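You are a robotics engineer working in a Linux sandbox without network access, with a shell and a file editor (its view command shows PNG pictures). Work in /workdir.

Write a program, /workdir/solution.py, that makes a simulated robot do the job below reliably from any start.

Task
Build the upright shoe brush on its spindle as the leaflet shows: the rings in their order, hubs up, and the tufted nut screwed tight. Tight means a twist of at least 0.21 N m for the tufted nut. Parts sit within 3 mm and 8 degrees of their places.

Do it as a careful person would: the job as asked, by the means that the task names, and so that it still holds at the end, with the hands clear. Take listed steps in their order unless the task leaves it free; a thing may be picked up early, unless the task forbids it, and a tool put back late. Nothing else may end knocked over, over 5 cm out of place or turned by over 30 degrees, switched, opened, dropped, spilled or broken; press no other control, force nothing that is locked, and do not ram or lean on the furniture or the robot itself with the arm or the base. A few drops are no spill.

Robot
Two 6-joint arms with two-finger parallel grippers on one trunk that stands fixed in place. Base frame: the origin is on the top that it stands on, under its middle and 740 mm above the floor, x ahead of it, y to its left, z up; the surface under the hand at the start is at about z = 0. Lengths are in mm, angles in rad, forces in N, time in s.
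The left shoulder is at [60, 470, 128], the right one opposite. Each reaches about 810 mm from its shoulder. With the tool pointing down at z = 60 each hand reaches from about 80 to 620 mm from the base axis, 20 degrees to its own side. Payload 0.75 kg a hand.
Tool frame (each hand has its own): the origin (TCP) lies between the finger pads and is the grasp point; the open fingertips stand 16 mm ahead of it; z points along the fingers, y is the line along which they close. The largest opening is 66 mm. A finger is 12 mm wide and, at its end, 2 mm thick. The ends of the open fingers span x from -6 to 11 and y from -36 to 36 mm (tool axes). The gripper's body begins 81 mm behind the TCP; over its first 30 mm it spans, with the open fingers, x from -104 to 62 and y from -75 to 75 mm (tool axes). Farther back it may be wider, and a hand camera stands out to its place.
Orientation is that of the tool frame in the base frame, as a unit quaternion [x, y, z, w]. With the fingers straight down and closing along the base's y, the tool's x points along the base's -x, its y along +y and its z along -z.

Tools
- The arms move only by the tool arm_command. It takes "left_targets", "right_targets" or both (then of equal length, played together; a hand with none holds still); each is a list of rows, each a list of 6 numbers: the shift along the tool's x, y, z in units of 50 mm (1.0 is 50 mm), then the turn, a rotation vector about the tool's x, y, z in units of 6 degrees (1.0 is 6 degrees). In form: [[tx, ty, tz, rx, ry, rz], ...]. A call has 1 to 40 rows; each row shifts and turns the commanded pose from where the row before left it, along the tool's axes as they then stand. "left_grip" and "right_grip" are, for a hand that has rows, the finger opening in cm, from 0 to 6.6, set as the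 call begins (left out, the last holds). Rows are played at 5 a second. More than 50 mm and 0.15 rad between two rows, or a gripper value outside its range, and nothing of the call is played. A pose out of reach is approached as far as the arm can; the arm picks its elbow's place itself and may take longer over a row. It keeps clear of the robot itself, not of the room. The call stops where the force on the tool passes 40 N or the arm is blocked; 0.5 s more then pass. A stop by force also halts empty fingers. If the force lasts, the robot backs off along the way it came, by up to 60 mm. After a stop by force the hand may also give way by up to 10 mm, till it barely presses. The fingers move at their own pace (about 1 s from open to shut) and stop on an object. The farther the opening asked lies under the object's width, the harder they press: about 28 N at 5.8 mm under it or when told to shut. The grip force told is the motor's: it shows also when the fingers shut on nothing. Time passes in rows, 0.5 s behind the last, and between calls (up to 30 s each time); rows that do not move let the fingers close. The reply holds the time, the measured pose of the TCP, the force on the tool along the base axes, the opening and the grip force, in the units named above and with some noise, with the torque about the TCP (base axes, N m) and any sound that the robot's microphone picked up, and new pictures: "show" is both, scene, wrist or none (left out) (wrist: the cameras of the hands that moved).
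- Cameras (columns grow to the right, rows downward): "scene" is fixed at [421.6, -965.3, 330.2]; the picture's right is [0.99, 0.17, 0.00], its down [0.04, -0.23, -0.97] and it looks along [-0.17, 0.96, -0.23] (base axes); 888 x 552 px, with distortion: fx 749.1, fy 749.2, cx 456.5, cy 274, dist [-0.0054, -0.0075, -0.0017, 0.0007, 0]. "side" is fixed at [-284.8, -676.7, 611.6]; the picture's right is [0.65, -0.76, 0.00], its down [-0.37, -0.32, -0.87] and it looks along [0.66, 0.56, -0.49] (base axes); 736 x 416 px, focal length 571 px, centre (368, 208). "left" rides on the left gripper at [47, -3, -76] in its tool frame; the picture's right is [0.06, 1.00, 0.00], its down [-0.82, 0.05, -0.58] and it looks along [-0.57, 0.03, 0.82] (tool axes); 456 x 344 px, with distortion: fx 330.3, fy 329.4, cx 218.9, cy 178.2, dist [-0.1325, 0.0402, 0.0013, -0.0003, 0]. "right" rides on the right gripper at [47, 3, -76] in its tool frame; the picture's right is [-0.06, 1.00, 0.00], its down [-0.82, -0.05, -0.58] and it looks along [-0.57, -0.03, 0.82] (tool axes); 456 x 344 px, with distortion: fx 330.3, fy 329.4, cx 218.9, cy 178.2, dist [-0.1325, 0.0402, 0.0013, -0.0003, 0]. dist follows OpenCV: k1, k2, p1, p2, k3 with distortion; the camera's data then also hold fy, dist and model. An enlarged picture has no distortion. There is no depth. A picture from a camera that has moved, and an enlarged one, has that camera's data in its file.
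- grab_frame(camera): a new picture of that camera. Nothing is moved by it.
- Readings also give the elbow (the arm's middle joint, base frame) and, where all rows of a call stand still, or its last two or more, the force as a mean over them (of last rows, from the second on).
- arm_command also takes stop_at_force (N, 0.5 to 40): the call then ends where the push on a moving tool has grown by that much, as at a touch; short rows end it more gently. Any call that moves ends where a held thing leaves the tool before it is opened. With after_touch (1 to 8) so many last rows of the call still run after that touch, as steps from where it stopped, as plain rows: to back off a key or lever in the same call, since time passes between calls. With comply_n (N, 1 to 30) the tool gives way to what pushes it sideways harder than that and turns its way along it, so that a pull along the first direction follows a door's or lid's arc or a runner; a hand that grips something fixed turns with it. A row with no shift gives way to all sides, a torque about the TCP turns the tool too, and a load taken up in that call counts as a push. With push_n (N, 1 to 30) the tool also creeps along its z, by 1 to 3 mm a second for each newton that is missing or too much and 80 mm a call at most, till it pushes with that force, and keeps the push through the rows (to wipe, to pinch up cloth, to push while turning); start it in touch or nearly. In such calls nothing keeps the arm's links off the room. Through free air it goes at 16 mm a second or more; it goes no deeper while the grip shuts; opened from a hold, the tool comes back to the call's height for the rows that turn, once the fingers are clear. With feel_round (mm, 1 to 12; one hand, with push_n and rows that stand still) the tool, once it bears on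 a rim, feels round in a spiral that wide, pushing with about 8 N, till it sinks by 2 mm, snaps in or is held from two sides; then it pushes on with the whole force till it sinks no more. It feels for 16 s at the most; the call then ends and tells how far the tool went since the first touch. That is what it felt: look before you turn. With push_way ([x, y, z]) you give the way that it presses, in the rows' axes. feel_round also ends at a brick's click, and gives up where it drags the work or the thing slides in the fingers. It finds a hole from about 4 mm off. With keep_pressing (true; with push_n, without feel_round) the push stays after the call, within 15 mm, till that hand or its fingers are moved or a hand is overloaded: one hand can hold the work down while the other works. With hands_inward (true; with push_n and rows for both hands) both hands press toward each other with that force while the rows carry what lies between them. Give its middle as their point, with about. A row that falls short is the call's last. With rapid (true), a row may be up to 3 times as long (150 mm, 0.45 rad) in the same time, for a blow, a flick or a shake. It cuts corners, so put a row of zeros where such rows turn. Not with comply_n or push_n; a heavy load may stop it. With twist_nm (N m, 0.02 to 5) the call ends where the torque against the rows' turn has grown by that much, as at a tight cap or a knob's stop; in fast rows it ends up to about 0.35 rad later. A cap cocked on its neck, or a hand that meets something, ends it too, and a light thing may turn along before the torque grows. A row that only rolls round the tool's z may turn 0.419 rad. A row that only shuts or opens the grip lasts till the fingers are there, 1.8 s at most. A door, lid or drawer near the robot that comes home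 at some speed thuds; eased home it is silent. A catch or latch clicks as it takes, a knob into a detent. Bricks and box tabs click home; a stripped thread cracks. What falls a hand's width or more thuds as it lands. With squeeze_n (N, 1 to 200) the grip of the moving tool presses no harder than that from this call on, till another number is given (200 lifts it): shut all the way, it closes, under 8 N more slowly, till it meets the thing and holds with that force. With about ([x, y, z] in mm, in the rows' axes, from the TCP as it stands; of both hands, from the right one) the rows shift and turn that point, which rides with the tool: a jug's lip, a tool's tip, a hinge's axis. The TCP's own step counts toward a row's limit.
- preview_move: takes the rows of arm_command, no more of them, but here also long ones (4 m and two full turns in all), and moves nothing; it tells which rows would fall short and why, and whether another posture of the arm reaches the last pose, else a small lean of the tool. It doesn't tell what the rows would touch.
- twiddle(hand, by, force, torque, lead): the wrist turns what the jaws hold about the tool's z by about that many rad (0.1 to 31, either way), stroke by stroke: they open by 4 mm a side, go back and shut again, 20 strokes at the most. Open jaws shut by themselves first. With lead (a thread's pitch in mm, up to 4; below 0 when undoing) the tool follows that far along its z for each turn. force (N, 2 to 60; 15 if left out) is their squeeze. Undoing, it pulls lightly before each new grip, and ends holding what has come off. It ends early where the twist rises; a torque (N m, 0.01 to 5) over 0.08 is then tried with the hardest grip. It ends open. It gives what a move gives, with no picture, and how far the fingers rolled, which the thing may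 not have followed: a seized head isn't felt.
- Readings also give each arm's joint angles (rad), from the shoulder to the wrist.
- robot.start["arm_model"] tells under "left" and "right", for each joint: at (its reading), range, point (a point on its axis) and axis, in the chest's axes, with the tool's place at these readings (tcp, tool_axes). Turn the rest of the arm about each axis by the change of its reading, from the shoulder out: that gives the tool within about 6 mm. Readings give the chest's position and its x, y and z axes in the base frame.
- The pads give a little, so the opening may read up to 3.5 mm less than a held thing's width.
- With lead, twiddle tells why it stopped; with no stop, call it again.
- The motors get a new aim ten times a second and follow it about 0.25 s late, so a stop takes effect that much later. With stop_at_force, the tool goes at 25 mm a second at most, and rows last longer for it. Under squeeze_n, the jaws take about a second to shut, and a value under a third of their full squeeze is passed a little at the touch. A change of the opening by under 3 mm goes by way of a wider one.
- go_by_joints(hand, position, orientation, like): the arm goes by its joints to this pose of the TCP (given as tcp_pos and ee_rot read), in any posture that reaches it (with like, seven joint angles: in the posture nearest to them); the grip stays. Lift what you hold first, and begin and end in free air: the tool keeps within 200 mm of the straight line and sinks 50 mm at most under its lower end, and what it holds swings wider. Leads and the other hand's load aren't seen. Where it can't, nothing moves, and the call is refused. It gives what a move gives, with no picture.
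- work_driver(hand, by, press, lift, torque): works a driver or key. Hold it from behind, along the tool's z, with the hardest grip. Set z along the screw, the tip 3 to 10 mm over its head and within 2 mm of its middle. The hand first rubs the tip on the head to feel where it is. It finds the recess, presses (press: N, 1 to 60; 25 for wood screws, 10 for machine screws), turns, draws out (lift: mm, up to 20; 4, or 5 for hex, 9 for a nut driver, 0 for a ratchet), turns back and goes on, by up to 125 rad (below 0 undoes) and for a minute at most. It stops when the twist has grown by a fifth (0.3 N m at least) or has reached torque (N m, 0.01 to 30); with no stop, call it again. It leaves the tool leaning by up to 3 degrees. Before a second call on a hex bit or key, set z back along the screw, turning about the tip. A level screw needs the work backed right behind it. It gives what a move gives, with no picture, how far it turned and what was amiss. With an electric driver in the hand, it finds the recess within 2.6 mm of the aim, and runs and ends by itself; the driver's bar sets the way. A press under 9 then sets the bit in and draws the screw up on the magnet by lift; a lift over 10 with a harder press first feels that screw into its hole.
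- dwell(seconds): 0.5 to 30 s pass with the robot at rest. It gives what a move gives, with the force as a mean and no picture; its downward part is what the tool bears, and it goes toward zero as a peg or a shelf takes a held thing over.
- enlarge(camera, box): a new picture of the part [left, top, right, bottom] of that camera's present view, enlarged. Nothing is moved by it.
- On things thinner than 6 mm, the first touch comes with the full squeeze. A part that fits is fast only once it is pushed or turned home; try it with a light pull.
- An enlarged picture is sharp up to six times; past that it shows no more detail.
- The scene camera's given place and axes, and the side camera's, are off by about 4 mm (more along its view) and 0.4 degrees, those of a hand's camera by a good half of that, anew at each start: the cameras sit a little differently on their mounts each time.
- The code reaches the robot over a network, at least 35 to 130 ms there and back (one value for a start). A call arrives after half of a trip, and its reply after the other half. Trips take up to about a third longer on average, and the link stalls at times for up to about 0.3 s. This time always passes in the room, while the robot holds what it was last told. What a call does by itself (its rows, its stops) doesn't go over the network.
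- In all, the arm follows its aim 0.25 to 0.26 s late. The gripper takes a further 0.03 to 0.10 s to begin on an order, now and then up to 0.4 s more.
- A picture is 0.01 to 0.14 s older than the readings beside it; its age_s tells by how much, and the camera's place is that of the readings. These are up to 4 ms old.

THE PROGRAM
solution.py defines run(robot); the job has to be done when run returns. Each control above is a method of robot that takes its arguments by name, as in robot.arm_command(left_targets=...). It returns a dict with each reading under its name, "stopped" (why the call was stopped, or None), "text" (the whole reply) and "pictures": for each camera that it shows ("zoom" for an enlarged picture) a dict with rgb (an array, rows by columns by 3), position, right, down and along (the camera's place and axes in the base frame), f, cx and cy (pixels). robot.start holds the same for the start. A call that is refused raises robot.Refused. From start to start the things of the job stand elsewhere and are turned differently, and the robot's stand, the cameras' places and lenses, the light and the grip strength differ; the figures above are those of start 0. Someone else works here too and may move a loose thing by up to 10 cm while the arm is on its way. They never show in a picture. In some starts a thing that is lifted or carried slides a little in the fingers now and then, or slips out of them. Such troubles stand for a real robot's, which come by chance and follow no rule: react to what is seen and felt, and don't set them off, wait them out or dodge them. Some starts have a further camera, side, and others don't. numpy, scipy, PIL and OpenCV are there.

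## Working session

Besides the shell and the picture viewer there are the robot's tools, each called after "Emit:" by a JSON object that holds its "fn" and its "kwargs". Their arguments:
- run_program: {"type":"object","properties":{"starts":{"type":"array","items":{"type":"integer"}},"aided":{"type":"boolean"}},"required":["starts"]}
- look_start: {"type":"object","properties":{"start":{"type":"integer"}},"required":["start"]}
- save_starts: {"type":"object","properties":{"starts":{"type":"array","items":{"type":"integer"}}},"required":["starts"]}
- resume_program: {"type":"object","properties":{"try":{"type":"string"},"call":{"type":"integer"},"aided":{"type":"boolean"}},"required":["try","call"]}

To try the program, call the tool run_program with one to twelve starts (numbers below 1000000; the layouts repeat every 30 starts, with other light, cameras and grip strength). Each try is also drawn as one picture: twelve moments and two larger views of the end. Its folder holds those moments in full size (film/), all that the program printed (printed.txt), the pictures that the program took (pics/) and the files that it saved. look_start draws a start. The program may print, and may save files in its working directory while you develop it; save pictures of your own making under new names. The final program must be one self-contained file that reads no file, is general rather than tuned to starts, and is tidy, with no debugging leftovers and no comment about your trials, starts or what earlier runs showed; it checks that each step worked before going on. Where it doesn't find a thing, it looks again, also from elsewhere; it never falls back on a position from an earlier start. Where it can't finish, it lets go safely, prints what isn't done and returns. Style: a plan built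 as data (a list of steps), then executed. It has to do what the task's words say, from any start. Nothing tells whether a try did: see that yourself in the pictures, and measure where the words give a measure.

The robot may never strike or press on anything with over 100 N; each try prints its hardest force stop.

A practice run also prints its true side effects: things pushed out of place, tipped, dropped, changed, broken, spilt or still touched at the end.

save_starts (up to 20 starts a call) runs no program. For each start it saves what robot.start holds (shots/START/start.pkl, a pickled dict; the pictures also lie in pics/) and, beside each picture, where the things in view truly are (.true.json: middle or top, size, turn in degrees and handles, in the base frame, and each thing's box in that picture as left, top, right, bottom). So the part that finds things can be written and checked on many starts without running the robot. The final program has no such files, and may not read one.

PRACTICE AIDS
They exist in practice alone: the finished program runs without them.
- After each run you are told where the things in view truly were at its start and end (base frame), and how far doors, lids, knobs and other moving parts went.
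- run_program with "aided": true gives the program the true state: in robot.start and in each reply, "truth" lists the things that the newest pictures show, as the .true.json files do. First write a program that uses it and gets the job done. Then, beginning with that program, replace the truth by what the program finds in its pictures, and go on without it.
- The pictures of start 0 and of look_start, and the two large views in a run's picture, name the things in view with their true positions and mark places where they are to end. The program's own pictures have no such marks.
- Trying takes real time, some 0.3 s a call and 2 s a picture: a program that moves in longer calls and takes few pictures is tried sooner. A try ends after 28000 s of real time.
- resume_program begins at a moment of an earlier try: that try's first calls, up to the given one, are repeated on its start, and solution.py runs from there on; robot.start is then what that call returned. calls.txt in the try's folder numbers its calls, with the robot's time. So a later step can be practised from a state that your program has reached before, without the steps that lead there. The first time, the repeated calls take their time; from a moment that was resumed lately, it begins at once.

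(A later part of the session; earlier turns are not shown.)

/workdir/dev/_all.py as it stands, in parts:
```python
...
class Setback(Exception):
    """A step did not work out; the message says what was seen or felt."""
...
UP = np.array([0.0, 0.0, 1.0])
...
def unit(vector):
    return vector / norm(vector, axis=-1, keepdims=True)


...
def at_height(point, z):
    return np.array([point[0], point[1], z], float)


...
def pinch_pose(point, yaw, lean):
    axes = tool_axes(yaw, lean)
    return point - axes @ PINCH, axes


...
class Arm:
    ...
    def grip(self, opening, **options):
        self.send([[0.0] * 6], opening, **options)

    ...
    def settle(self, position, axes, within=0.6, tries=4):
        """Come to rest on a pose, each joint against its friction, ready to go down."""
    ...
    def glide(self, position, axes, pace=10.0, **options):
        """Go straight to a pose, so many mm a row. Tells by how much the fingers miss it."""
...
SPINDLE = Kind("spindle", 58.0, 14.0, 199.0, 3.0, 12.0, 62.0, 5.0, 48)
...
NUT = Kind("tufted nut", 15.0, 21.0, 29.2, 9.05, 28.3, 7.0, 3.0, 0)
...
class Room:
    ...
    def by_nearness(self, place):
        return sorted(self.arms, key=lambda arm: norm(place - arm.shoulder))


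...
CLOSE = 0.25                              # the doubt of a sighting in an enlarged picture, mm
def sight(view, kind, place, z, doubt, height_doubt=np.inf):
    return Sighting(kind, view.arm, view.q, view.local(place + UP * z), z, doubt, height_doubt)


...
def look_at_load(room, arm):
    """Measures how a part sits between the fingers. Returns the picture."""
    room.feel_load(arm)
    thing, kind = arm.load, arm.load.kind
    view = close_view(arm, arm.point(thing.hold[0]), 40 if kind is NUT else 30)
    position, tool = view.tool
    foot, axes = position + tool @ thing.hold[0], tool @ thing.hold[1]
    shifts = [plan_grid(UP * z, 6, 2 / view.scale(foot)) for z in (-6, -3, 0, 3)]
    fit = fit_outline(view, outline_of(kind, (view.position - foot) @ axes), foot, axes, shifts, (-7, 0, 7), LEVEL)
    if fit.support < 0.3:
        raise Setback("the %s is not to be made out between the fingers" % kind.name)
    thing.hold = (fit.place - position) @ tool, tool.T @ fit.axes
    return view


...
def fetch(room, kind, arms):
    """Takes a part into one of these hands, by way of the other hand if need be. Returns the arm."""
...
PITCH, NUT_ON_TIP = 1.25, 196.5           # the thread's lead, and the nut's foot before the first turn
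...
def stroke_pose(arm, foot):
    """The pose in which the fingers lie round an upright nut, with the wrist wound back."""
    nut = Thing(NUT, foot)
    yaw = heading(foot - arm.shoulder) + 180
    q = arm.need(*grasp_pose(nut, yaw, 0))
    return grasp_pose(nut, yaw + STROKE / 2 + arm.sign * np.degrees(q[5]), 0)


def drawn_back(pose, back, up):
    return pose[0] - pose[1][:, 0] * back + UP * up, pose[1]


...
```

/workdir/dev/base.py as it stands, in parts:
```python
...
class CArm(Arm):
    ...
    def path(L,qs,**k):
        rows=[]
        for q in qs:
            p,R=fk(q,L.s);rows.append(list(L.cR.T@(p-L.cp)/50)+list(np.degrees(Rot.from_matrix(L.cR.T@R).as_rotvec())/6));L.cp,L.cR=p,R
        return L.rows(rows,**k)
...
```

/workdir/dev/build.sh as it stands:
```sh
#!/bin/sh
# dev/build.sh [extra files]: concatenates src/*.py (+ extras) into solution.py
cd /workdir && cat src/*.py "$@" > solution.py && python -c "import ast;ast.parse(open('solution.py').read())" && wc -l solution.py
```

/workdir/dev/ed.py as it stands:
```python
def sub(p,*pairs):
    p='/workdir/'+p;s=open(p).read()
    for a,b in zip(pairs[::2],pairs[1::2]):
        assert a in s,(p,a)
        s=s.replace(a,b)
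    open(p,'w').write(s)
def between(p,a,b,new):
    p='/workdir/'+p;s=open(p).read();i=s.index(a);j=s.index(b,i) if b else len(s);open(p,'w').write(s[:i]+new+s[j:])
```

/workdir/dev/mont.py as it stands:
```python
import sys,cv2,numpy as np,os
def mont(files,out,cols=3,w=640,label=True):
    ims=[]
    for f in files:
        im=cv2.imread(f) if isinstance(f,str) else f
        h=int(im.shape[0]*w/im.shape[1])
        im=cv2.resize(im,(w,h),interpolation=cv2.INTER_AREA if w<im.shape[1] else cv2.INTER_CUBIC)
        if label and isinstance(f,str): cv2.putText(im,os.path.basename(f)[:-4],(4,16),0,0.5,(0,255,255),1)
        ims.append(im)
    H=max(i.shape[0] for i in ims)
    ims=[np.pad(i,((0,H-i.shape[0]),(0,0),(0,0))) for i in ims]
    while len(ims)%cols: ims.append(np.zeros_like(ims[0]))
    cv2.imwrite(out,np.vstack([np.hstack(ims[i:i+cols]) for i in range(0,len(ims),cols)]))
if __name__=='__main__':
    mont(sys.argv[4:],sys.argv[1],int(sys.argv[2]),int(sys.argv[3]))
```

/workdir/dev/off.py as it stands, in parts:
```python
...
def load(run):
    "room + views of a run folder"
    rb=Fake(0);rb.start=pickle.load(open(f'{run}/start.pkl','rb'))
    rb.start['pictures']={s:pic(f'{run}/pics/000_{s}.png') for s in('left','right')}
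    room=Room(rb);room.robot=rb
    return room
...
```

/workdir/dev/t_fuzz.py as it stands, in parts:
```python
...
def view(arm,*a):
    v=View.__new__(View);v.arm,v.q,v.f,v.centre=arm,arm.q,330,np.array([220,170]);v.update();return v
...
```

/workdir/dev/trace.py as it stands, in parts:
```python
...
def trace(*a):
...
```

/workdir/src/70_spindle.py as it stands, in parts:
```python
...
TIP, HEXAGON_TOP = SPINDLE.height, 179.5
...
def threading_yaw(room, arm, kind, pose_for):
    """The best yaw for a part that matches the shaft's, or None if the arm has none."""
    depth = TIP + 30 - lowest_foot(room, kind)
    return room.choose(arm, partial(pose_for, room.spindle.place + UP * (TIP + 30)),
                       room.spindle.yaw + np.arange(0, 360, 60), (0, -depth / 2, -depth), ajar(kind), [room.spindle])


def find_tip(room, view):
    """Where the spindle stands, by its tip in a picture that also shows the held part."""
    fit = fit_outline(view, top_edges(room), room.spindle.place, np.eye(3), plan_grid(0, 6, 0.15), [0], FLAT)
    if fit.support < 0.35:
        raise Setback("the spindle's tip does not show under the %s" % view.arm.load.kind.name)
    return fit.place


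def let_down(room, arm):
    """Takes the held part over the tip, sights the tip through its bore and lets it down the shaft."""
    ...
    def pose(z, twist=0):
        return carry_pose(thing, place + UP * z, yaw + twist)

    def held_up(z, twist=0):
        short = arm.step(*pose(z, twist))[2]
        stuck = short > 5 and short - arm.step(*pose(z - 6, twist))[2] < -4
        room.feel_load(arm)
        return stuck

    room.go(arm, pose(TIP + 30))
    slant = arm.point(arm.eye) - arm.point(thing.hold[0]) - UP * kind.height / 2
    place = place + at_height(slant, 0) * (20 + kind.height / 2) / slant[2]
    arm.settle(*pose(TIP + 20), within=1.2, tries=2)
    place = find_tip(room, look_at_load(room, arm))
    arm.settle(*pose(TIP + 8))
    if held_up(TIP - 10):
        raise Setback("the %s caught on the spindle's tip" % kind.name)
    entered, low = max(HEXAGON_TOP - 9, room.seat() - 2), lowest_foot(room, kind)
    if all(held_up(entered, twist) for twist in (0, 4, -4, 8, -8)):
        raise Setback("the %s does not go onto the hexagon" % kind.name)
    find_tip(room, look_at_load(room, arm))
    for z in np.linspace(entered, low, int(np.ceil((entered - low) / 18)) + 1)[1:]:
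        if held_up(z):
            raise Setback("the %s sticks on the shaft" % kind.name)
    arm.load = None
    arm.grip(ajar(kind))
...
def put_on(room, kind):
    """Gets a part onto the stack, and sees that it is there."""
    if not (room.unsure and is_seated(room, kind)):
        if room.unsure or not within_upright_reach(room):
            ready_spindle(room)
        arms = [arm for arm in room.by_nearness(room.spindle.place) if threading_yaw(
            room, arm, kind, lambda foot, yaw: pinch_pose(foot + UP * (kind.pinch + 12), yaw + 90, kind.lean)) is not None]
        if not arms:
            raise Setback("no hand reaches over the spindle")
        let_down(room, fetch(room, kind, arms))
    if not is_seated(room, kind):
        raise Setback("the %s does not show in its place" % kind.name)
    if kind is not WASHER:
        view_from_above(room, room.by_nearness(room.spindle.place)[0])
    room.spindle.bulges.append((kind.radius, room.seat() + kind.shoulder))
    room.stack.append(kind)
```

```bash
cd /workdir && grep -h "find_tip" runs/033_start114/trace.txt | head -4 | cut -c1-130; grep -h "truth.* 0:" runs/033_start114/trace.txt | head -5 | cut -c1-100; python dev/mont.py view/a.png 2 600 runs/033_start114/f008* $(ls runs/033_start114/f*look_at_load* | sed -n 5p); grep -h "find_tip" runs/033_start*/trace.txt | awk '{print $7}' | sort -n | uniq -c | awk '{printf "%s:%s ", $2,$1}'
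```

```text
 109.1 #71   fit find_tip f008 sup 0.50 d [-4.6 -3.1 -0. ] turn [-0.    0.    0.01] at [384.   87.6  -0. ]
 165.0 #111   fit find_tip f015 sup 0.97 d [ 0.81 -0.73  0.  ] turn [ 0.   -0.   -0.05] at [389.2  89.    0. ]
 172.2 #120   fit find_tip f016 sup 0.90 d [ 1.2 -0.5  0. ] turn [ 0.   -0.   -0.13] at [389.5  89.2   0. ]
 211.8 #149   fit find_tip f022 sup 0.96 d [-0.21  0.03  0.  ] turn [-0.   -0.   -0.09] at [389.2  89.9   0. ]
  69.8 #43       truth 0:((396,89,100),54,0)
  70.8 #44       truth 0:((393,92,100),54,0)
  72.0 #45       truth 0:((393,93,100),54,0)
 545.0 #424     truth 0:((389,91,100),50,0) 1:((389,91,33),-10,0) 2:((389,92,97),-130,0) 3:((389,92,
 545.9 #425     truth 0:((389,92,100),51,1) 1:((389,92,34),-10,1) 2:((389,93,98),-129,1) 3:((389,92,
0.39:1 0.42:1 0.44:1 0.46:1 0.48:1 0.49:2 0.50:1 0.51:1 0.54:2 0.55:1 0.57:2 0.58:1 0.59:2 0.61:1 0.62:1 0.63:2 0.64:1 0.66:1 0.68:2 0.69:1 0.70:2 0.72:1 0.73:3 0.76:1 0.77:1 0.78:1 0.79:1 0.81:1 0.82:1 0.83:3 0.84:2 0.85:2 0.86:2 0.87:2 0.88:2 0.89:5 0.90:10 0.91:10 0.92:7 0.93:10 0.94:17 0.95:22 0.96:24 0.97:19 0.98:19 0.99:9 
```

View /workdir/view/a.png

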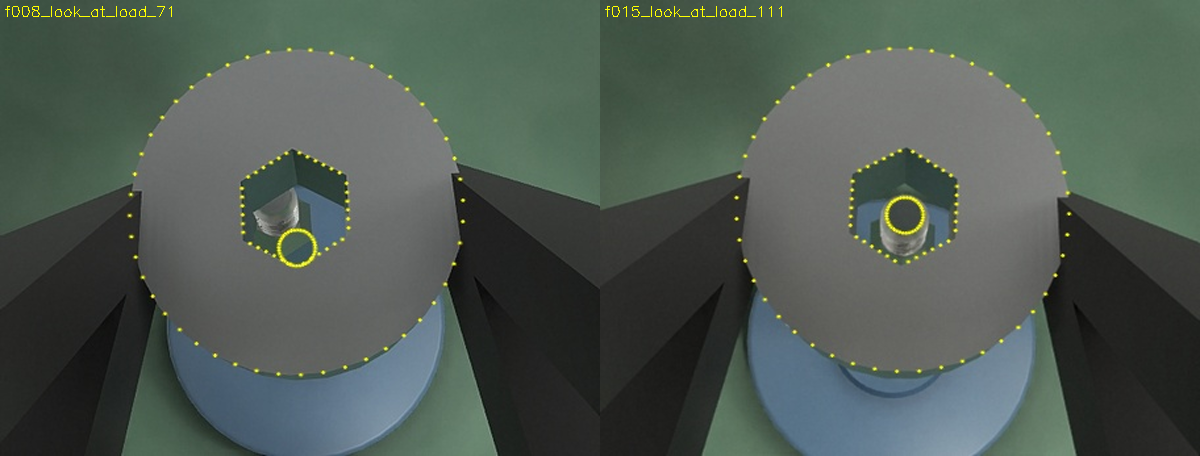

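```bash
cd /workdir && cat src/40_calib.py; for r in runs/033_start* runs/029_start*; do echo -n "$r "; awk '/>view_from_above/{na=substr($4,1,1)} />let_down/{a=substr($4,1,1); f=1} /fit find_tip/&&f{ s=$0; sub(/.* d \[/,"",s); sub(/\].*/,"",s); split(s,v," "); printf "%s%.1f(%s) ", (a==na?"":"FAR"), sqrt(v[1]^2+v[2]^2), $7; f=0}' $r/trace.txt; echo; done
```

```text
# ------------------------------------------------------------- calibration

USUAL_ERRORS = np.r_[np.radians([0.8, 0.6, 0.7, 2.8, 2, 2.8]), 4, 3, 3, 0.6, 0.6, 0.6, np.radians([0.3] * 3)]


def find_eye(arm, views):
    """Places an arm's camera on its hand by where the open fingertips show."""
    finger = np.vstack([np.hstack([np.linspace(a, b, 12)[2:-2], np.tile(unit(b - a), (8, 1))])
                        for a, b in zip(FINGER_CORNERS, FINGER_CORNERS[1:])])
    outline = np.vstack([finger, finger * [1, -1, 1, 1, -1, 1]])
    shifts = np.array([plan_grid(UP * z, 6, 0.6) for z in range(-12, 13, 2)])
    fits = [(view, fit_outline(view, outline, *view.tool, shifts @ view.axes.T, [0], SHIFTED)) for view in views]
    arm.eye = np.median([(view.position - fit.place) @ fit.axes for view, fit in fits], axis=0)
    for view in views:
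        view.update()


def locate(sightings, arms):
    """For each sighting: where its ray meets its level, and how far off that level it seemed."""
    found = np.zeros((len(sightings), 3))
    for arm in arms:
        own = [i for i, sighting in enumerate(sightings) if sighting.arm is arm]
        if own:
            q, local, z = (np.array([getattr(sightings[i], name) for i in own]) for name in ("q", "local", "z"))
            (position, axes), (shift, spin) = arm.pose(q), arm.camera_in_tool()
            eye, ray = position + axes @ shift, np.einsum("nij,nj->ni", axes @ spin, local)
            found[own] = eye + ray * ((z - eye[:, 2]) / ray[:, 2])[:, None]
            found[own, 2] = eye[:, 2] + ray[:, 2] - z
    return found


def calibrate(arms, groups, tolerances):
    """Adjusts both arms' errors until the sightings within each group agree with one another."""
    sightings = [sighting for group in groups for sighting in group]
    owner = np.repeat(np.arange(len(groups)), [len(group) for group in groups])
    first, second = np.nonzero(np.triu(owner[:, None] == owner, 1))
    doubt, height_doubt = np.array([(s.doubt, s.height_doubt) for s in sightings]).T
    pair_doubt = doubt[first] * doubt[second] * np.sqrt(np.bincount(owner, doubt ** -2)[owner[first]])

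    def misfit(errors):
        for arm, own in zip(arms, errors.reshape(2, -1)):
            arm.errors = own
        found = locate(sightings, arms)
        return np.r_[(found[first] - found[second])[:, :2].T.ravel(), found[:, 2]]

    errors, usual = np.concatenate([arm.errors for arm in arms]), np.tile(USUAL_ERRORS, 2)
    for tolerance in tolerances:
        now = misfit(errors)
        apart = norm(now[:2 * len(first)].reshape(2, -1), axis=0)
        pairs = 1 / pair_doubt / (1 + (apart / (tolerance + 3 * np.hypot(doubt[first], doubt[second]))) ** 2)
        heights = 1 / height_doubt / (1 + (now[2 * len(first):] / (tolerance + 3 * height_doubt)) ** 2)
        weights = np.r_[pairs, pairs, heights] / (1 + tolerance / 4)
        slopes = np.array([misfit(errors + d) - now for d in np.diag(usual) * 1e-3]) * 1e3 * weights
        errors = errors - usual * np.linalg.solve(slopes @ slopes.T + np.eye(len(usual)),
                                                  slopes @ (now * weights) + errors / usual)
    misfit(errors)
runs/033_start100 0.3(0.87) 0.2(0.92) 0.4(0.91) 0.2(0.90) 0.2(0.94) 0.2(0.91) 0.6(0.93) 0.1(0.68) 
runs/033_start104 1.0(0.49) 0.6(0.90) 0.3(0.90) FAR2.0(0.95) FAR1.6(0.91) FAR1.5(0.94) FAR1.3(0.94) FAR1.7(0.70) 
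runs/033_start107 FAR1.9(0.79) 0.4(0.95) 0.2(0.95) 0.6(0.96) 0.4(0.94) 0.2(0.93) 0.1(0.93) FAR0.4(0.63) 
runs/033_start108 0.2(0.91) FAR1.2(0.96) FAR1.7(0.95) 0.5(0.94) FAR1.6(0.94) 0.5(0.96) 0.4(0.96) FAR1.3(0.61) 
runs/033_start110 0.5(0.98) 0.2(0.92) 0.5(0.92) 0.2(0.94) 0.2(0.93) 0.1(0.92) 0.1(0.94) 0.4(0.63) 
runs/033_start113 FAR1.4(0.73) FAR1.2(0.94) 0.3(0.90) 0.2(0.94) 0.2(0.90) FAR1.0(0.91) FAR0.8(0.96) 0.2(0.57) 
runs/033_start114 FAR5.5(0.50) 1.1(0.97) 0.2(0.96) 0.1(0.93) 0.3(0.94) 0.3(0.97) 0.3(0.94) 0.3(0.96) 0.6(0.62) 
runs/033_start116 FAR2.5(0.69) 0.4(0.97) FAR3.4(0.95) FAR3.3(0.97) 1.0(0.97) 0.3(0.96) FAR2.2(0.96) 0.2(0.78) 
runs/033_start118 0.5(0.96) 0.5(0.96) 0.3(0.95) 0.2(0.96) 0.1(0.96) 0.3(0.95) 0.3(0.94) 0.1(0.70) 
runs/033_start119 1.1(0.72) 1.1(0.94) 1.3(0.92) 0.8(0.94) 0.3(0.95) 0.8(0.95) 0.5(0.95) 0.8(0.77) 
runs/033_start93 0.7(0.95) 0.3(0.91) FAR2.7(0.85) FAR2.6(0.82) 0.2(0.94) FAR2.0(0.87) 0.3(0.95) FAR2.8(0.39) 
runs/033_start97 0.3(0.96) 0.1(0.93) 0.2(0.96) 0.1(0.95) 0.1(0.96) 0.4(0.95) 0.4(0.54) 
runs/029_start19 
runs/029_start29 
runs/029_start30 
runs/029_start31 
runs/029_start32 
runs/029_start36 
runs/029_start37 
runs/029_start39 
```

```bash
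cd /workdir && F=""; for s in 116 107 100 113; do r=runs/033_start$s; n=$(grep find_tip $r/trace.txt | tail -1 | awk '{print $5}'); F="$F $(ls $r/${n}_*)"; done; for s in 93 97 113 108; do r=runs/033_start$s; n=$(grep find_tip $r/trace.txt | tail -3 | head -1| awk '{print $5}'); F="$F $(ls $r/${n}_*)"; done; python dev/mont.py view/a.png 4 456 $F; cat src/30_see.py
```

```text
# ------------------------------------------------- spotting things from afar

FINGER_CORNERS = np.array([[14.6, 33, -2], [8.8, 33, 16.1], [-1.6, 33, 16.4], [-5.3, 33, -5]])   # when open
Sighting = namedtuple("Sighting", "kind arm q local z doubt height_doubt")   # a point of known height
CLOSE = 0.25                              # the doubt of a sighting in an enlarged picture, mm


def sight(view, kind, place, z, doubt, height_doubt=np.inf):
    return Sighting(kind, view.arm, view.q, view.local(place + UP * z), z, doubt, height_doubt)


def tints(rgb):
    """Log of green over red and of green over blue, and brightness, all against the table's."""
    logs = np.log(cv2.GaussianBlur(rgb, (0, 0), 1.0).astype(np.float32) + 6)
    tint = np.dstack([logs[..., 1] - logs[..., 0], logs[..., 1] - logs[..., 2], logs[..., 1]])
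    green = (tint[..., 0] > 0.1) & (tint[..., 1] > 0) & (tint[..., 0] + tint[..., 1] > 0.28)
    return tint - (np.median(tint[green], axis=0) if green.mean() > 0.02 else np.float32([0.28, 0.2, 4.8]))


def is_table(tint):
    return (tint[..., 0] > -0.15) & (tint[..., 1] > -0.22)


def is_blue(tint):
    return (tint[..., 0] > -0.13) & (tint[..., 1] < -0.24)


def unshaded(view, pixels):
    """Tells which pixels lie in the picture and beside the open fingers."""
    free = np.ones(view.rgb.shape[:2], np.float32)
    for side in (-1, 1):
        a, b, c, d = view.pixel(view.tool[0] + (FINGER_CORNERS * [1, side, 1]) @ view.tool[1].T)
        cv2.fillPoly(free, [np.int32([b + unit(a - b) * 500, b, c, c + unit(d - c) * 500])], 0)
    return view.shows(pixels) * view.sample(pixels, cv2.erode(free, np.ones((7, 7))))


def is_bare(view, place, radius):
    """Tells whether a picture shows nothing but table round a place."""
    pixels = view.pixel(place + np.vstack([circle(radius * share, 0, 16) for share in (0.3, 0.65, 1)]))
    return unshaded(view, pixels).min() > 0.99 and is_table(view.sample(pixels, tints(view.rgb))).mean() > 0.95


def plan_grid(middle, half, cell):
    ticks = np.arange(-round(half / cell), round(half / cell) + 1) * cell
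    x, y = np.meshgrid(ticks, ticks)
    return middle + np.dstack([x, y, 0 * x])


def name_spot(radius, rim, core):
    """The kind of a round thing, from its size and the tints of its rim and middle."""
    if radius == SPINDLE.radius:
        return SPINDLE
    if radius == STIFF.radius:
        return SOFT if rim[0] < -0.65 else FIBRE if rim[1] > 0.05 else STIFF if rim[2] < -0.5 else None
    if rim[1] > 0.1:
        return WASHER if radius == WASHER.radius or rim[1] > 0.35 else None
    if rim[0] < -0.45 or rim[2] < -0.55:
        return None
    return NUT if core[2] > rim[2] + 0.03 else COLLAR if radius == COLLAR.radius else None


def spot_things(view, cell=1.5):
    """Finds round things on the green table, in a plan drawn from one picture."""
    plan = plan_grid(view.on_level(view.centre, 13), view.position[2] * 0.85, cell)
    pixels = view.pixel(plan)
    tint, seen = view.sample(pixels, tints(view.rgb)), unshaded(view, pixels)
    blue = is_blue(tint)
    other = ~is_table(tint) & ~blue
    offsets = np.hypot(*np.mgrid[-48:49, -48:49]) * cell

    def share(mask, inner, outer, least=0.75):
        band = np.float32((offsets >= inner) & (offsets < outer))
        hits, visible = (cv2.filter2D(image, -1, band / band.sum(), borderType=cv2.BORDER_CONSTANT)
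                         for image in (seen * mask, seen))
        return hits / np.maximum(visible, least)

    radii = [SPINDLE.radius, STIFF.radius, COLLAR.radius, WASHER.radius]
    scores = np.array([share(blue, 35, 57, 0.5) + share(~blue, 61, 70, 0.5) - 1]
                      + [share(other, r * 0.55, r) + share(~other, r + 2, r + 9) - 1 for r in radii[1:]])
    spots = []
    while scores.max() > 0.65:
        size, row, column = np.unravel_index(scores.argmax(), scores.shape)
        distance = norm(plan - plan[row, column], axis=-1)
        rim = tint[(distance > radii[size] * 0.6) & (distance < radii[size] - 2) & (seen > 0.5)]
        kind = name_spot(radii[size], np.median(rim, axis=0), np.median(tint[distance < 5], axis=0))
        if kind:
            spots.append(sharpen_spot(view, kind, pixels[row, column]))
        scores[:, distance < radii[size] + 12] = 0
    return [spot for spot in spots if spot]


def sharpen_spot(view, kind, pixel):
    """Turns a rough spot into a sighting, if the edges there are those of its kind."""
    guess = at_height(view.on_level(pixel, min(kind.shoulder, 14)), 0)
    step = 1 / view.scale(guess)
    outline = outline_of(kind, view.position - guess)
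    if kind.radius == STIFF.radius:
        outline = np.vstack([outline, round_edge(26, 12)])
    if kind is NUT:
        tufts = round_edge(14.3, kind.shoulder)
        outline = np.vstack([outline, tufts[~faces(tufts, view.position - guess)]])
    yaws = [0] if kind in (SPINDLE, NUT) else [-20, 0, 20]
    fit = fit_outline(view, outline, guess, np.eye(3), plan_grid(0, 7, step), yaws, FLAT)
    if fit.support < 0.3 or not view.shows(view.pixel(fit.place + UP * kind.shoulder), 14):
        return None
    z = kind.shoulder if kind in (SPINDLE, NUT) else kind.height
    return sight(view, kind, fit.place, z, step * (2 if kind in (SPINDLE, NUT) else 0.6))


def map_table(room, views, cell=4.0):
    """Finds the walls and the leaflet from where the table's green ends."""
    plan = plan_grid(np.array([250.0, 0, 0]), 700, cell)
    green = np.zeros(plan.shape[:2], bool)
    for view in views:
        view.update()
        pixels = view.pixel(plan)
        green |= (unshaded(view, pixels) > 0.99) & is_table(view.sample(pixels, tints(view.rgb)))
    xs, ys = plan[0, green.sum(axis=0) > 20, 0], plan[green.sum(axis=1) > 20, 0, 1]
    room.walls = np.array([xs.max(), ys.max() + 30])   # on the left there is a gap behind the table
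    room.edges = np.array([xs.min(), ys.min()])
    tries = []
    for angle in range(-25, 16):
        back, left, _ = np.moveaxis(plan_grid(0, 380, cell) @ turn_z(np.radians(angle)), -1, 0)
        inside = (back > 0) & (back < 150) & (left < 0) & (left > -350)
        border = (back > -30) & (back < 150) & (left < 30) & (left > -350) & ~inside
        score = cv2.filter2D(np.float32(green), -1, border / border.sum() - inside / inside.sum())
        score[(plan[..., 0] > room.walls[0] - 120) | (np.abs(plan[..., 1]) > 400)] = 0
        tries.append((score.max(), angle, plan.reshape(-1, 3)[score.argmax()]))
    score, angle, corner = max(tries)
    if score < 0.7:
        raise Setback("the leaflet was not found")
    room.leaflet = corner, angle


# ------------------------------------------------------- measuring by edges

BORE, SHAFT = 12.6, 12.0                  # across the flats
FLAT = (5, 5, 1e-3, 1e-5, 1e-5, 0.2)      # how far a fit may shift (mm) and turn (rad) an outline
LEVEL = (5, 5, 5, 1e-5, 1e-5, 0.2)
SHIFTED = (5, 5, 5, 1e-5, 1e-5, 1e-5)
ANY_YAW = np.arange(-30, 30, 7.5)
Fit = namedtuple("Fit", "place axes support")


def round_edge(radius, z, count=48):
    """Outlines are rows of a point on an edge and the edge's direction there."""
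    return np.hstack([circle(radius, z, count), circle(1, 0, count, 90)])


def flat_edges(across, z, sides=6, count=6):
    middles = round_edge(across / 2, z, sides)
    reach = 0.75 * across / 2 * np.tan(np.pi / sides)
    return np.vstack([middles + np.pad(middles[:, 3:] * s, ((0, 0), (0, 3)))
                      for s in np.linspace(-reach, reach, count)])


def faces(outline, eye):
    """Tells where the wall that stands on an outline faces a point."""
    return np.sum(np.cross(outline[:, 3:], UP) * (eye - outline[:, :3]), axis=1) > 0


def outline_of(kind, eye):
    """The edges of a thing that show from a point, both in the thing's own frame."""
    if kind is SPINDLE:
        foot = round_edge(kind.radius, 0, 72)
        near = faces(foot, eye)
        return np.vstack([foot[near], round_edge(57.7, kind.shoulder, 72)[~near], round_edge(22.6, SEAT, 36)])
    if kind is not NUT:
        return np.vstack([round_edge(kind.face, kind.height), flat_edges(BORE, kind.height)])
    foot = flat_edges(29, 0, 12, 5)
    return np.vstack([foot[faces(foot, eye)], round_edge(kind.face, kind.height)])


def edge_pixels(view, outline, places, axes):
    """Where an outline falls in a picture, and the direction across its edges there."""
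    points = outline[:, :3] @ axes.T
    middle = places.reshape(-1, 3).mean(axis=0) + points
    along = unit(view.pixel(middle + outline[:, 3:] @ axes.T * 0.1) - view.pixel(middle))
    return view.pixel(places[..., None, :] + points), along[:, ::-1] * [1, -1]


def edge_support(view, outline, places, axes):
    """For each place and point, near 1 where the picture has an edge that runs the same way."""
    pixels, across = edge_pixels(view, outline, places, axes)
    doubled = np.column_stack([across[:, 0] ** 2 - across[:, 1] ** 2, 2 * across[:, 0] * across[:, 1]])
    return np.sum(view.sample(pixels, view.grain) * doubled, axis=-1) * view.shows(pixels)


def edge_offsets(view, pixels, across, reach):
    """How far across each point the nearest strong edge lies, in pixels."""
    ticks = np.arange(-reach - 1, reach + 1.1, 0.5)
    profile = view.sample(pixels[:, None] + across[:, None] * ticks[:, None])
    slope = norm(profile[:, 2:] - profile[:, :-2], axis=-1)
    before, middle, after, ticks = slope[:, :-2], slope[:, 1:-1], slope[:, 2:], ticks[2:-2]
    merit = np.sqrt(middle) * (middle > before) * (middle >= after) * np.exp(-(ticks / reach) ** 2)
    best = np.arange(len(pixels)), merit.argmax(axis=1)
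    shift = 0.25 * (after - before)[best] / np.maximum((2 * middle - before - after)[best], 1e-6)
    return np.where(merit[best] > 0, ticks[best[1]] + shift, 99.0)


def fit_outline(view, outline, place, axes, shifts, yaws, slack):
    """Tries an outline at shifts and yaws from a guess, then draws the best try onto the edges."""
    places = place + np.reshape(shifts, (-1, 3))
    turned = axes @ turn_z(np.radians(yaws))
    scores = np.array([edge_support(view, outline, places, each).mean(axis=1) for each in turned])
    yaw, shift = np.unravel_index(scores.argmax(), scores.shape)
    place, axes, moved = places[shift], turned[yaw], np.zeros(6)
    stiffness = 1 / np.square(slack)
    for reach in (5, 4, 3, 2, 2):
        pixels, across = edge_pixels(view, outline, place, axes)
        offsets = edge_offsets(view, pixels, across, reach)
        trust = np.clip(edge_support(view, outline, place, axes), 0.1 if reach > 3 else 0, 1)
        weights = trust * view.shows(pixels, 4) / (1 + (3 * offsets / reach) ** 2) ** 2
        nudged = [edge_pixels(view, outline, place + d[:3], turn(d[3:]) @ axes)[0] for d in np.eye(6) * 1e-3]
        slopes = np.sum((nudged - pixels) * across, axis=-1) * 1e3
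        step = np.linalg.solve(slopes * weights @ slopes.T + np.diag(stiffness),
                               slopes @ (weights * offsets) - stiffness * moved)
        place, axes, moved = place + step[:3], turn(step[3:]) @ axes, moved + step
    return Fit(place, axes, np.mean(trust * (np.abs(offsets) < 1.2)))
```

View /workdir/view/a.png

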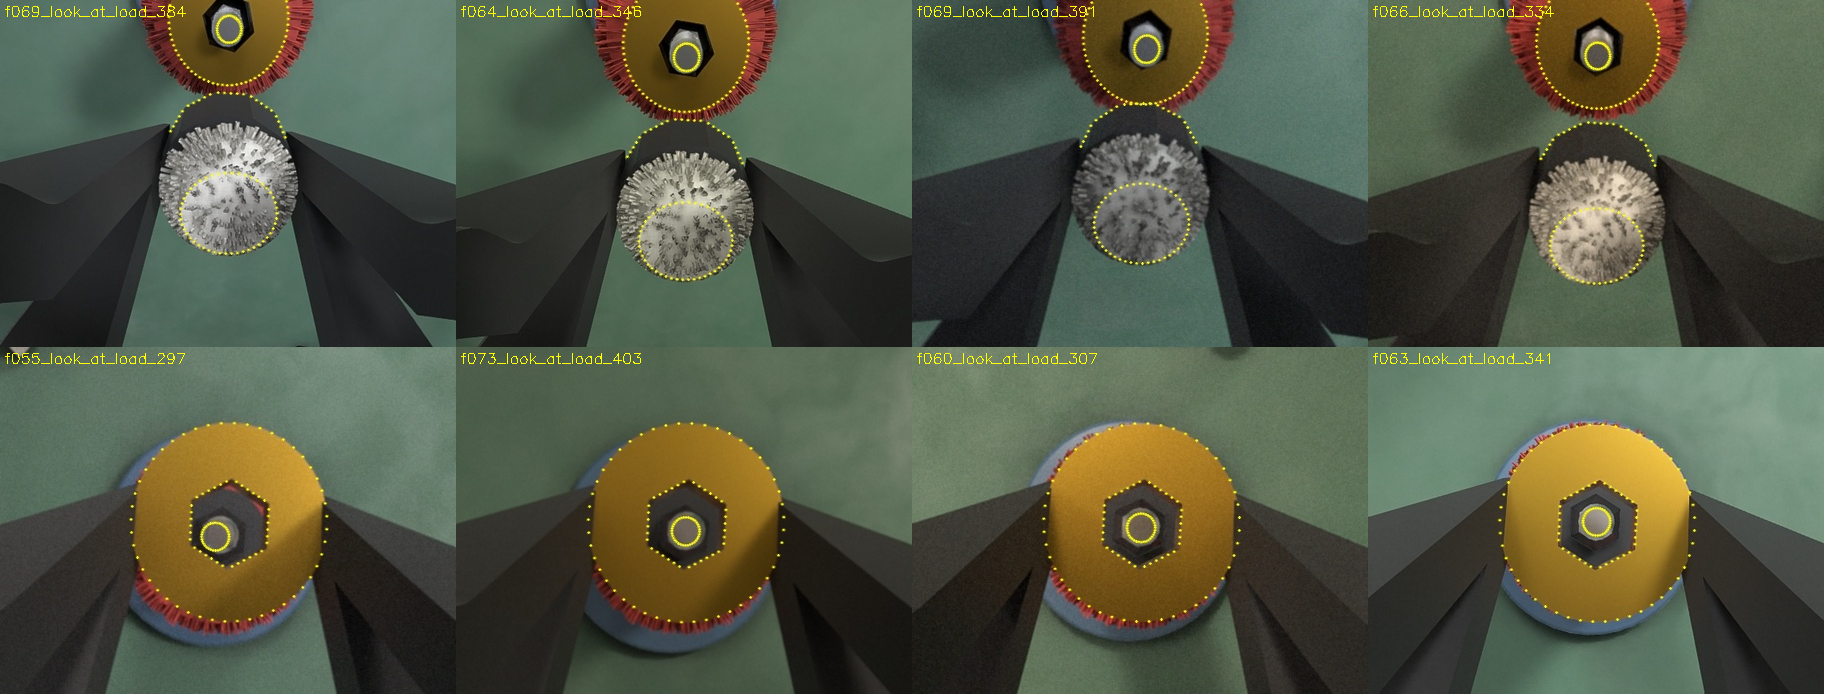

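```bash
cd /workdir && python - <<'E'
import sys; sys.path.insert(0,'dev')
from ed import *
sub('src/70_spindle.py','''    if fit.support < 0.35:
        raise Setback("the spindle's tip does not show''','''    if fit.support < 0.3:
        raise Setback("the spindle's tip does not show''',
'''    place = find_tip(room, look_at_load(room, arm))
    arm.settle(*pose(TIP + 8))
    if held_up(TIP - 10):
        raise Setback("the %s caught on the spindle's tip" % kind.name)
''','''    view = look_at_load(room, arm)
    place = find_tip(room, view)
    arm.settle(*pose(TIP + 8))
    if held_up(TIP - 10):
        raise Setback("the %s caught on the spindle's tip" % kind.name)
    room.spindle.sightings.append(sight(view, SPINDLE, place, TIP, 2 * CLOSE))
''',
'''        arms = [arm for arm in room.by_nearness(room.spindle.place) if threading_yaw(
            room, arm, kind, lambda foot, yaw: pinch_pose(foot + UP * (kind.pinch + 12), yaw + 90, kind.lean)) is not None]
        if not arms:
            raise Setback("no hand reaches over the spindle")
        let_down(room, fetch(room, kind, arms))
''','''        arms = [arm for arm in room.by_nearness(room.spindle.place) if can_thread(room, arm, kind)]
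        if not arms:
            raise Setback("no hand reaches over the spindle")
        let_down(room, fetch(room, kind, arms[:1] if room.unsure else arms))
''',
'''def find_tip(room, view):''','''def can_thread(room, arm, kind):
    def pose_for(foot, yaw):
        return pinch_pose(foot + UP * (kind.pinch + 12), yaw + 90, kind.lean)

    return threading_yaw(room, arm, kind, pose_for) is not None


def find_tip(room, view):''')
E
cat dev/x_inject2.py; cat dev/x_inject.py; python - <<'E'
import cv2,numpy as np,glob
t=[]
for s in (110,113,114,116,118,97):
    import os
    f=sorted(glob.glob(f'/workdir/runs/033_start{s}/pics/000_*.png'));print([os.path.basename(x) for x in f])
E
```

```text
# experiment: inverted ring / nut, a mis-started nut, an interrupted tightening
_I = dict(takes=0)
def _invert(room):
    n = int(round(room.robot.start['truth'][0]['centre'][0]))
    _I['n'] = n = {k: i for i, k in enumerate(XS)}.get(n, n)
    for kind in [(STIFF,), (FIBRE, NUT), (SOFT,), (STIFF, NUT)][n % 4]:
        thing = min(of_kind(room, kind), key=lambda t: norm(t.place - [300, 150, 0])); room.things.remove(thing)
        room.missed_at = stand_up(room, kind, thing.place + UP * kind.shoulder / 2, -UP); trace('UPSET', kind)
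        _I[kind.name] = room.missed_at
PLAN.insert(2, Step('invert', _invert, 1))
_rec, _ft, _tn = recover, find_tip, take_nut
def recover(room, kind):
    room.missed_at = _I.pop(kind.name, room.missed_at); _rec(room, kind)
def find_tip(room, view):
    place = _ft(room, view)
    if view.arm.load.kind is NUT and 'off' not in _I:
        _I['off'] = [2.0, 3.0, 5.0, 9.0][_I['n'] % 4]; trace('UPSET nut off', _I['off']); return place + [_I['off'], 0, 0]
    return place
def take_nut(room, arm):
    _tn(room, arm); _I['takes'] += 1
    if _I['takes'] == 4: trace('UPSET interrupt'); raise Setback('injected')
XS = [310, 377, 354, 284, 427, 87]

# experiment: drops near the spindle, and a forced slide with rings on
_I = {}
_ld, _po = let_down, within_upright_reach
def _plan(room):
    if not _I:
        rng = np.random.default_rng(int(abs(room.spindle.place[0] * 10)))
        _I.update(drops=dict(zip(rng.choice(8, 2, replace=False).tolist(), rng.choice(OFFSETS, 2, replace=False))), slide=int(rng.integers(1, 9)), rng=rng)
        trace('INJECT', str(_I))
OFFSETS = [2.0, 18.0, 30.0, 45.0]
def let_down(room, arm):
    _plan(room)
    off = _I['drops'].pop(len(room.stack), None)
    if off is not None:
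        thing = arm.load
        yaw = threading_yaw(room, arm, thing.kind, partial(carry_pose, thing))
        pose = carry_pose(thing, room.spindle.place + UP * (TIP + 22) + toward(heading(arm.shoulder - room.spindle.place) + _I['rng'].uniform(-80, 80)) * off, yaw)
        room.go(arm, raised(pose, 10)); arm.settle(*pose, within=1.2, tries=2)
        arm.grip(thing.kind.width + 8); arm.grip(0); trace('UPSET', thing.kind, off)
    _ld(room, arm)
def within_upright_reach(room):
    global FARTHEST
    if _I and _I['slide'] == len(room.stack):
        _I['slide'] = -1; FARTHEST = max(span(room.by_nearness(room.spindle.place)[0], room.spindle.place) - 35, NEAREST + 40); trace('UPSET slide', FARTHEST)
    return _po(room)
['000_left.png', '000_right.png', '000_scene.png', '000_side.png']
['000_left.png', '000_right.png', '000_scene.png', '000_side.png']
['000_left.png', '000_right.png', '000_scene.png', '000_side.png']
['000_left.png', '000_right.png', '000_scene.png', '000_side.png']
['000_left.png', '000_right.png', '000_scene.png', '000_side.png']
['000_left.png', '000_right.png', '000_scene.png', '000_side.png']
```

```bash
cd /workdir && cat > dev/x_inject3.py <<'E'

# experiment: three bad offers, then a nut let go beside the tip, then an interrupted tightening
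_I = dict(takes=0, offers=0)
_ft, _tn, _on = find_tip, take_nut, offer_nut
def find_tip(room, view):
    place = _ft(room, view)
    if view.arm.load.kind is NUT and _I['offers'] <= 3:
        trace('UPSET nut off'); _I['true'] = place
        return place + unit(at_height(view.arm.shoulder - place, 0)) * 4
    return place
def offer_nut(room, arm):
    _I['offers'] += 1
    if _I['offers'] == 4:
        pose = stroke_pose(arm, room.spindle.place + UP * NUT_ON_TIP)
        arm.glide(*drawn_back(pose, 22, 10)); arm.grip(50); trace('UPSET dropped'); room.turned = 330; room.free_twists = [0]
        return True
    fast = _on(room, arm)
    if _I['offers'] <= 3 and not fast: room.spindle.place = _I['true']
    return fast
def take_nut(room, arm):
    _tn(room, arm); _I['takes'] += 1
    if _I['takes'] in (1, 5): trace('UPSET interrupt'); raise Setback('injected')
E
dev/build.sh dev/trace.py dev/x_inject3.py; python - <<'E'
import cv2,numpy as np
t=[]
for s in (110,113,114,116,118,97):
    im=cv2.imread(f'/workdir/runs/033_start{s}/pics/000_side.png');t.append(cv2.resize(im[60:330,330:690],None,fx=1.6,fy=1.6,interpolation=cv2.INTER_CUBIC))
cv2.imwrite('/workdir/view/a.png',np.vstack([np.hstack(t[:3]),np.hstack(t[3:])]))
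E
```

```text
1880 solution.py
```

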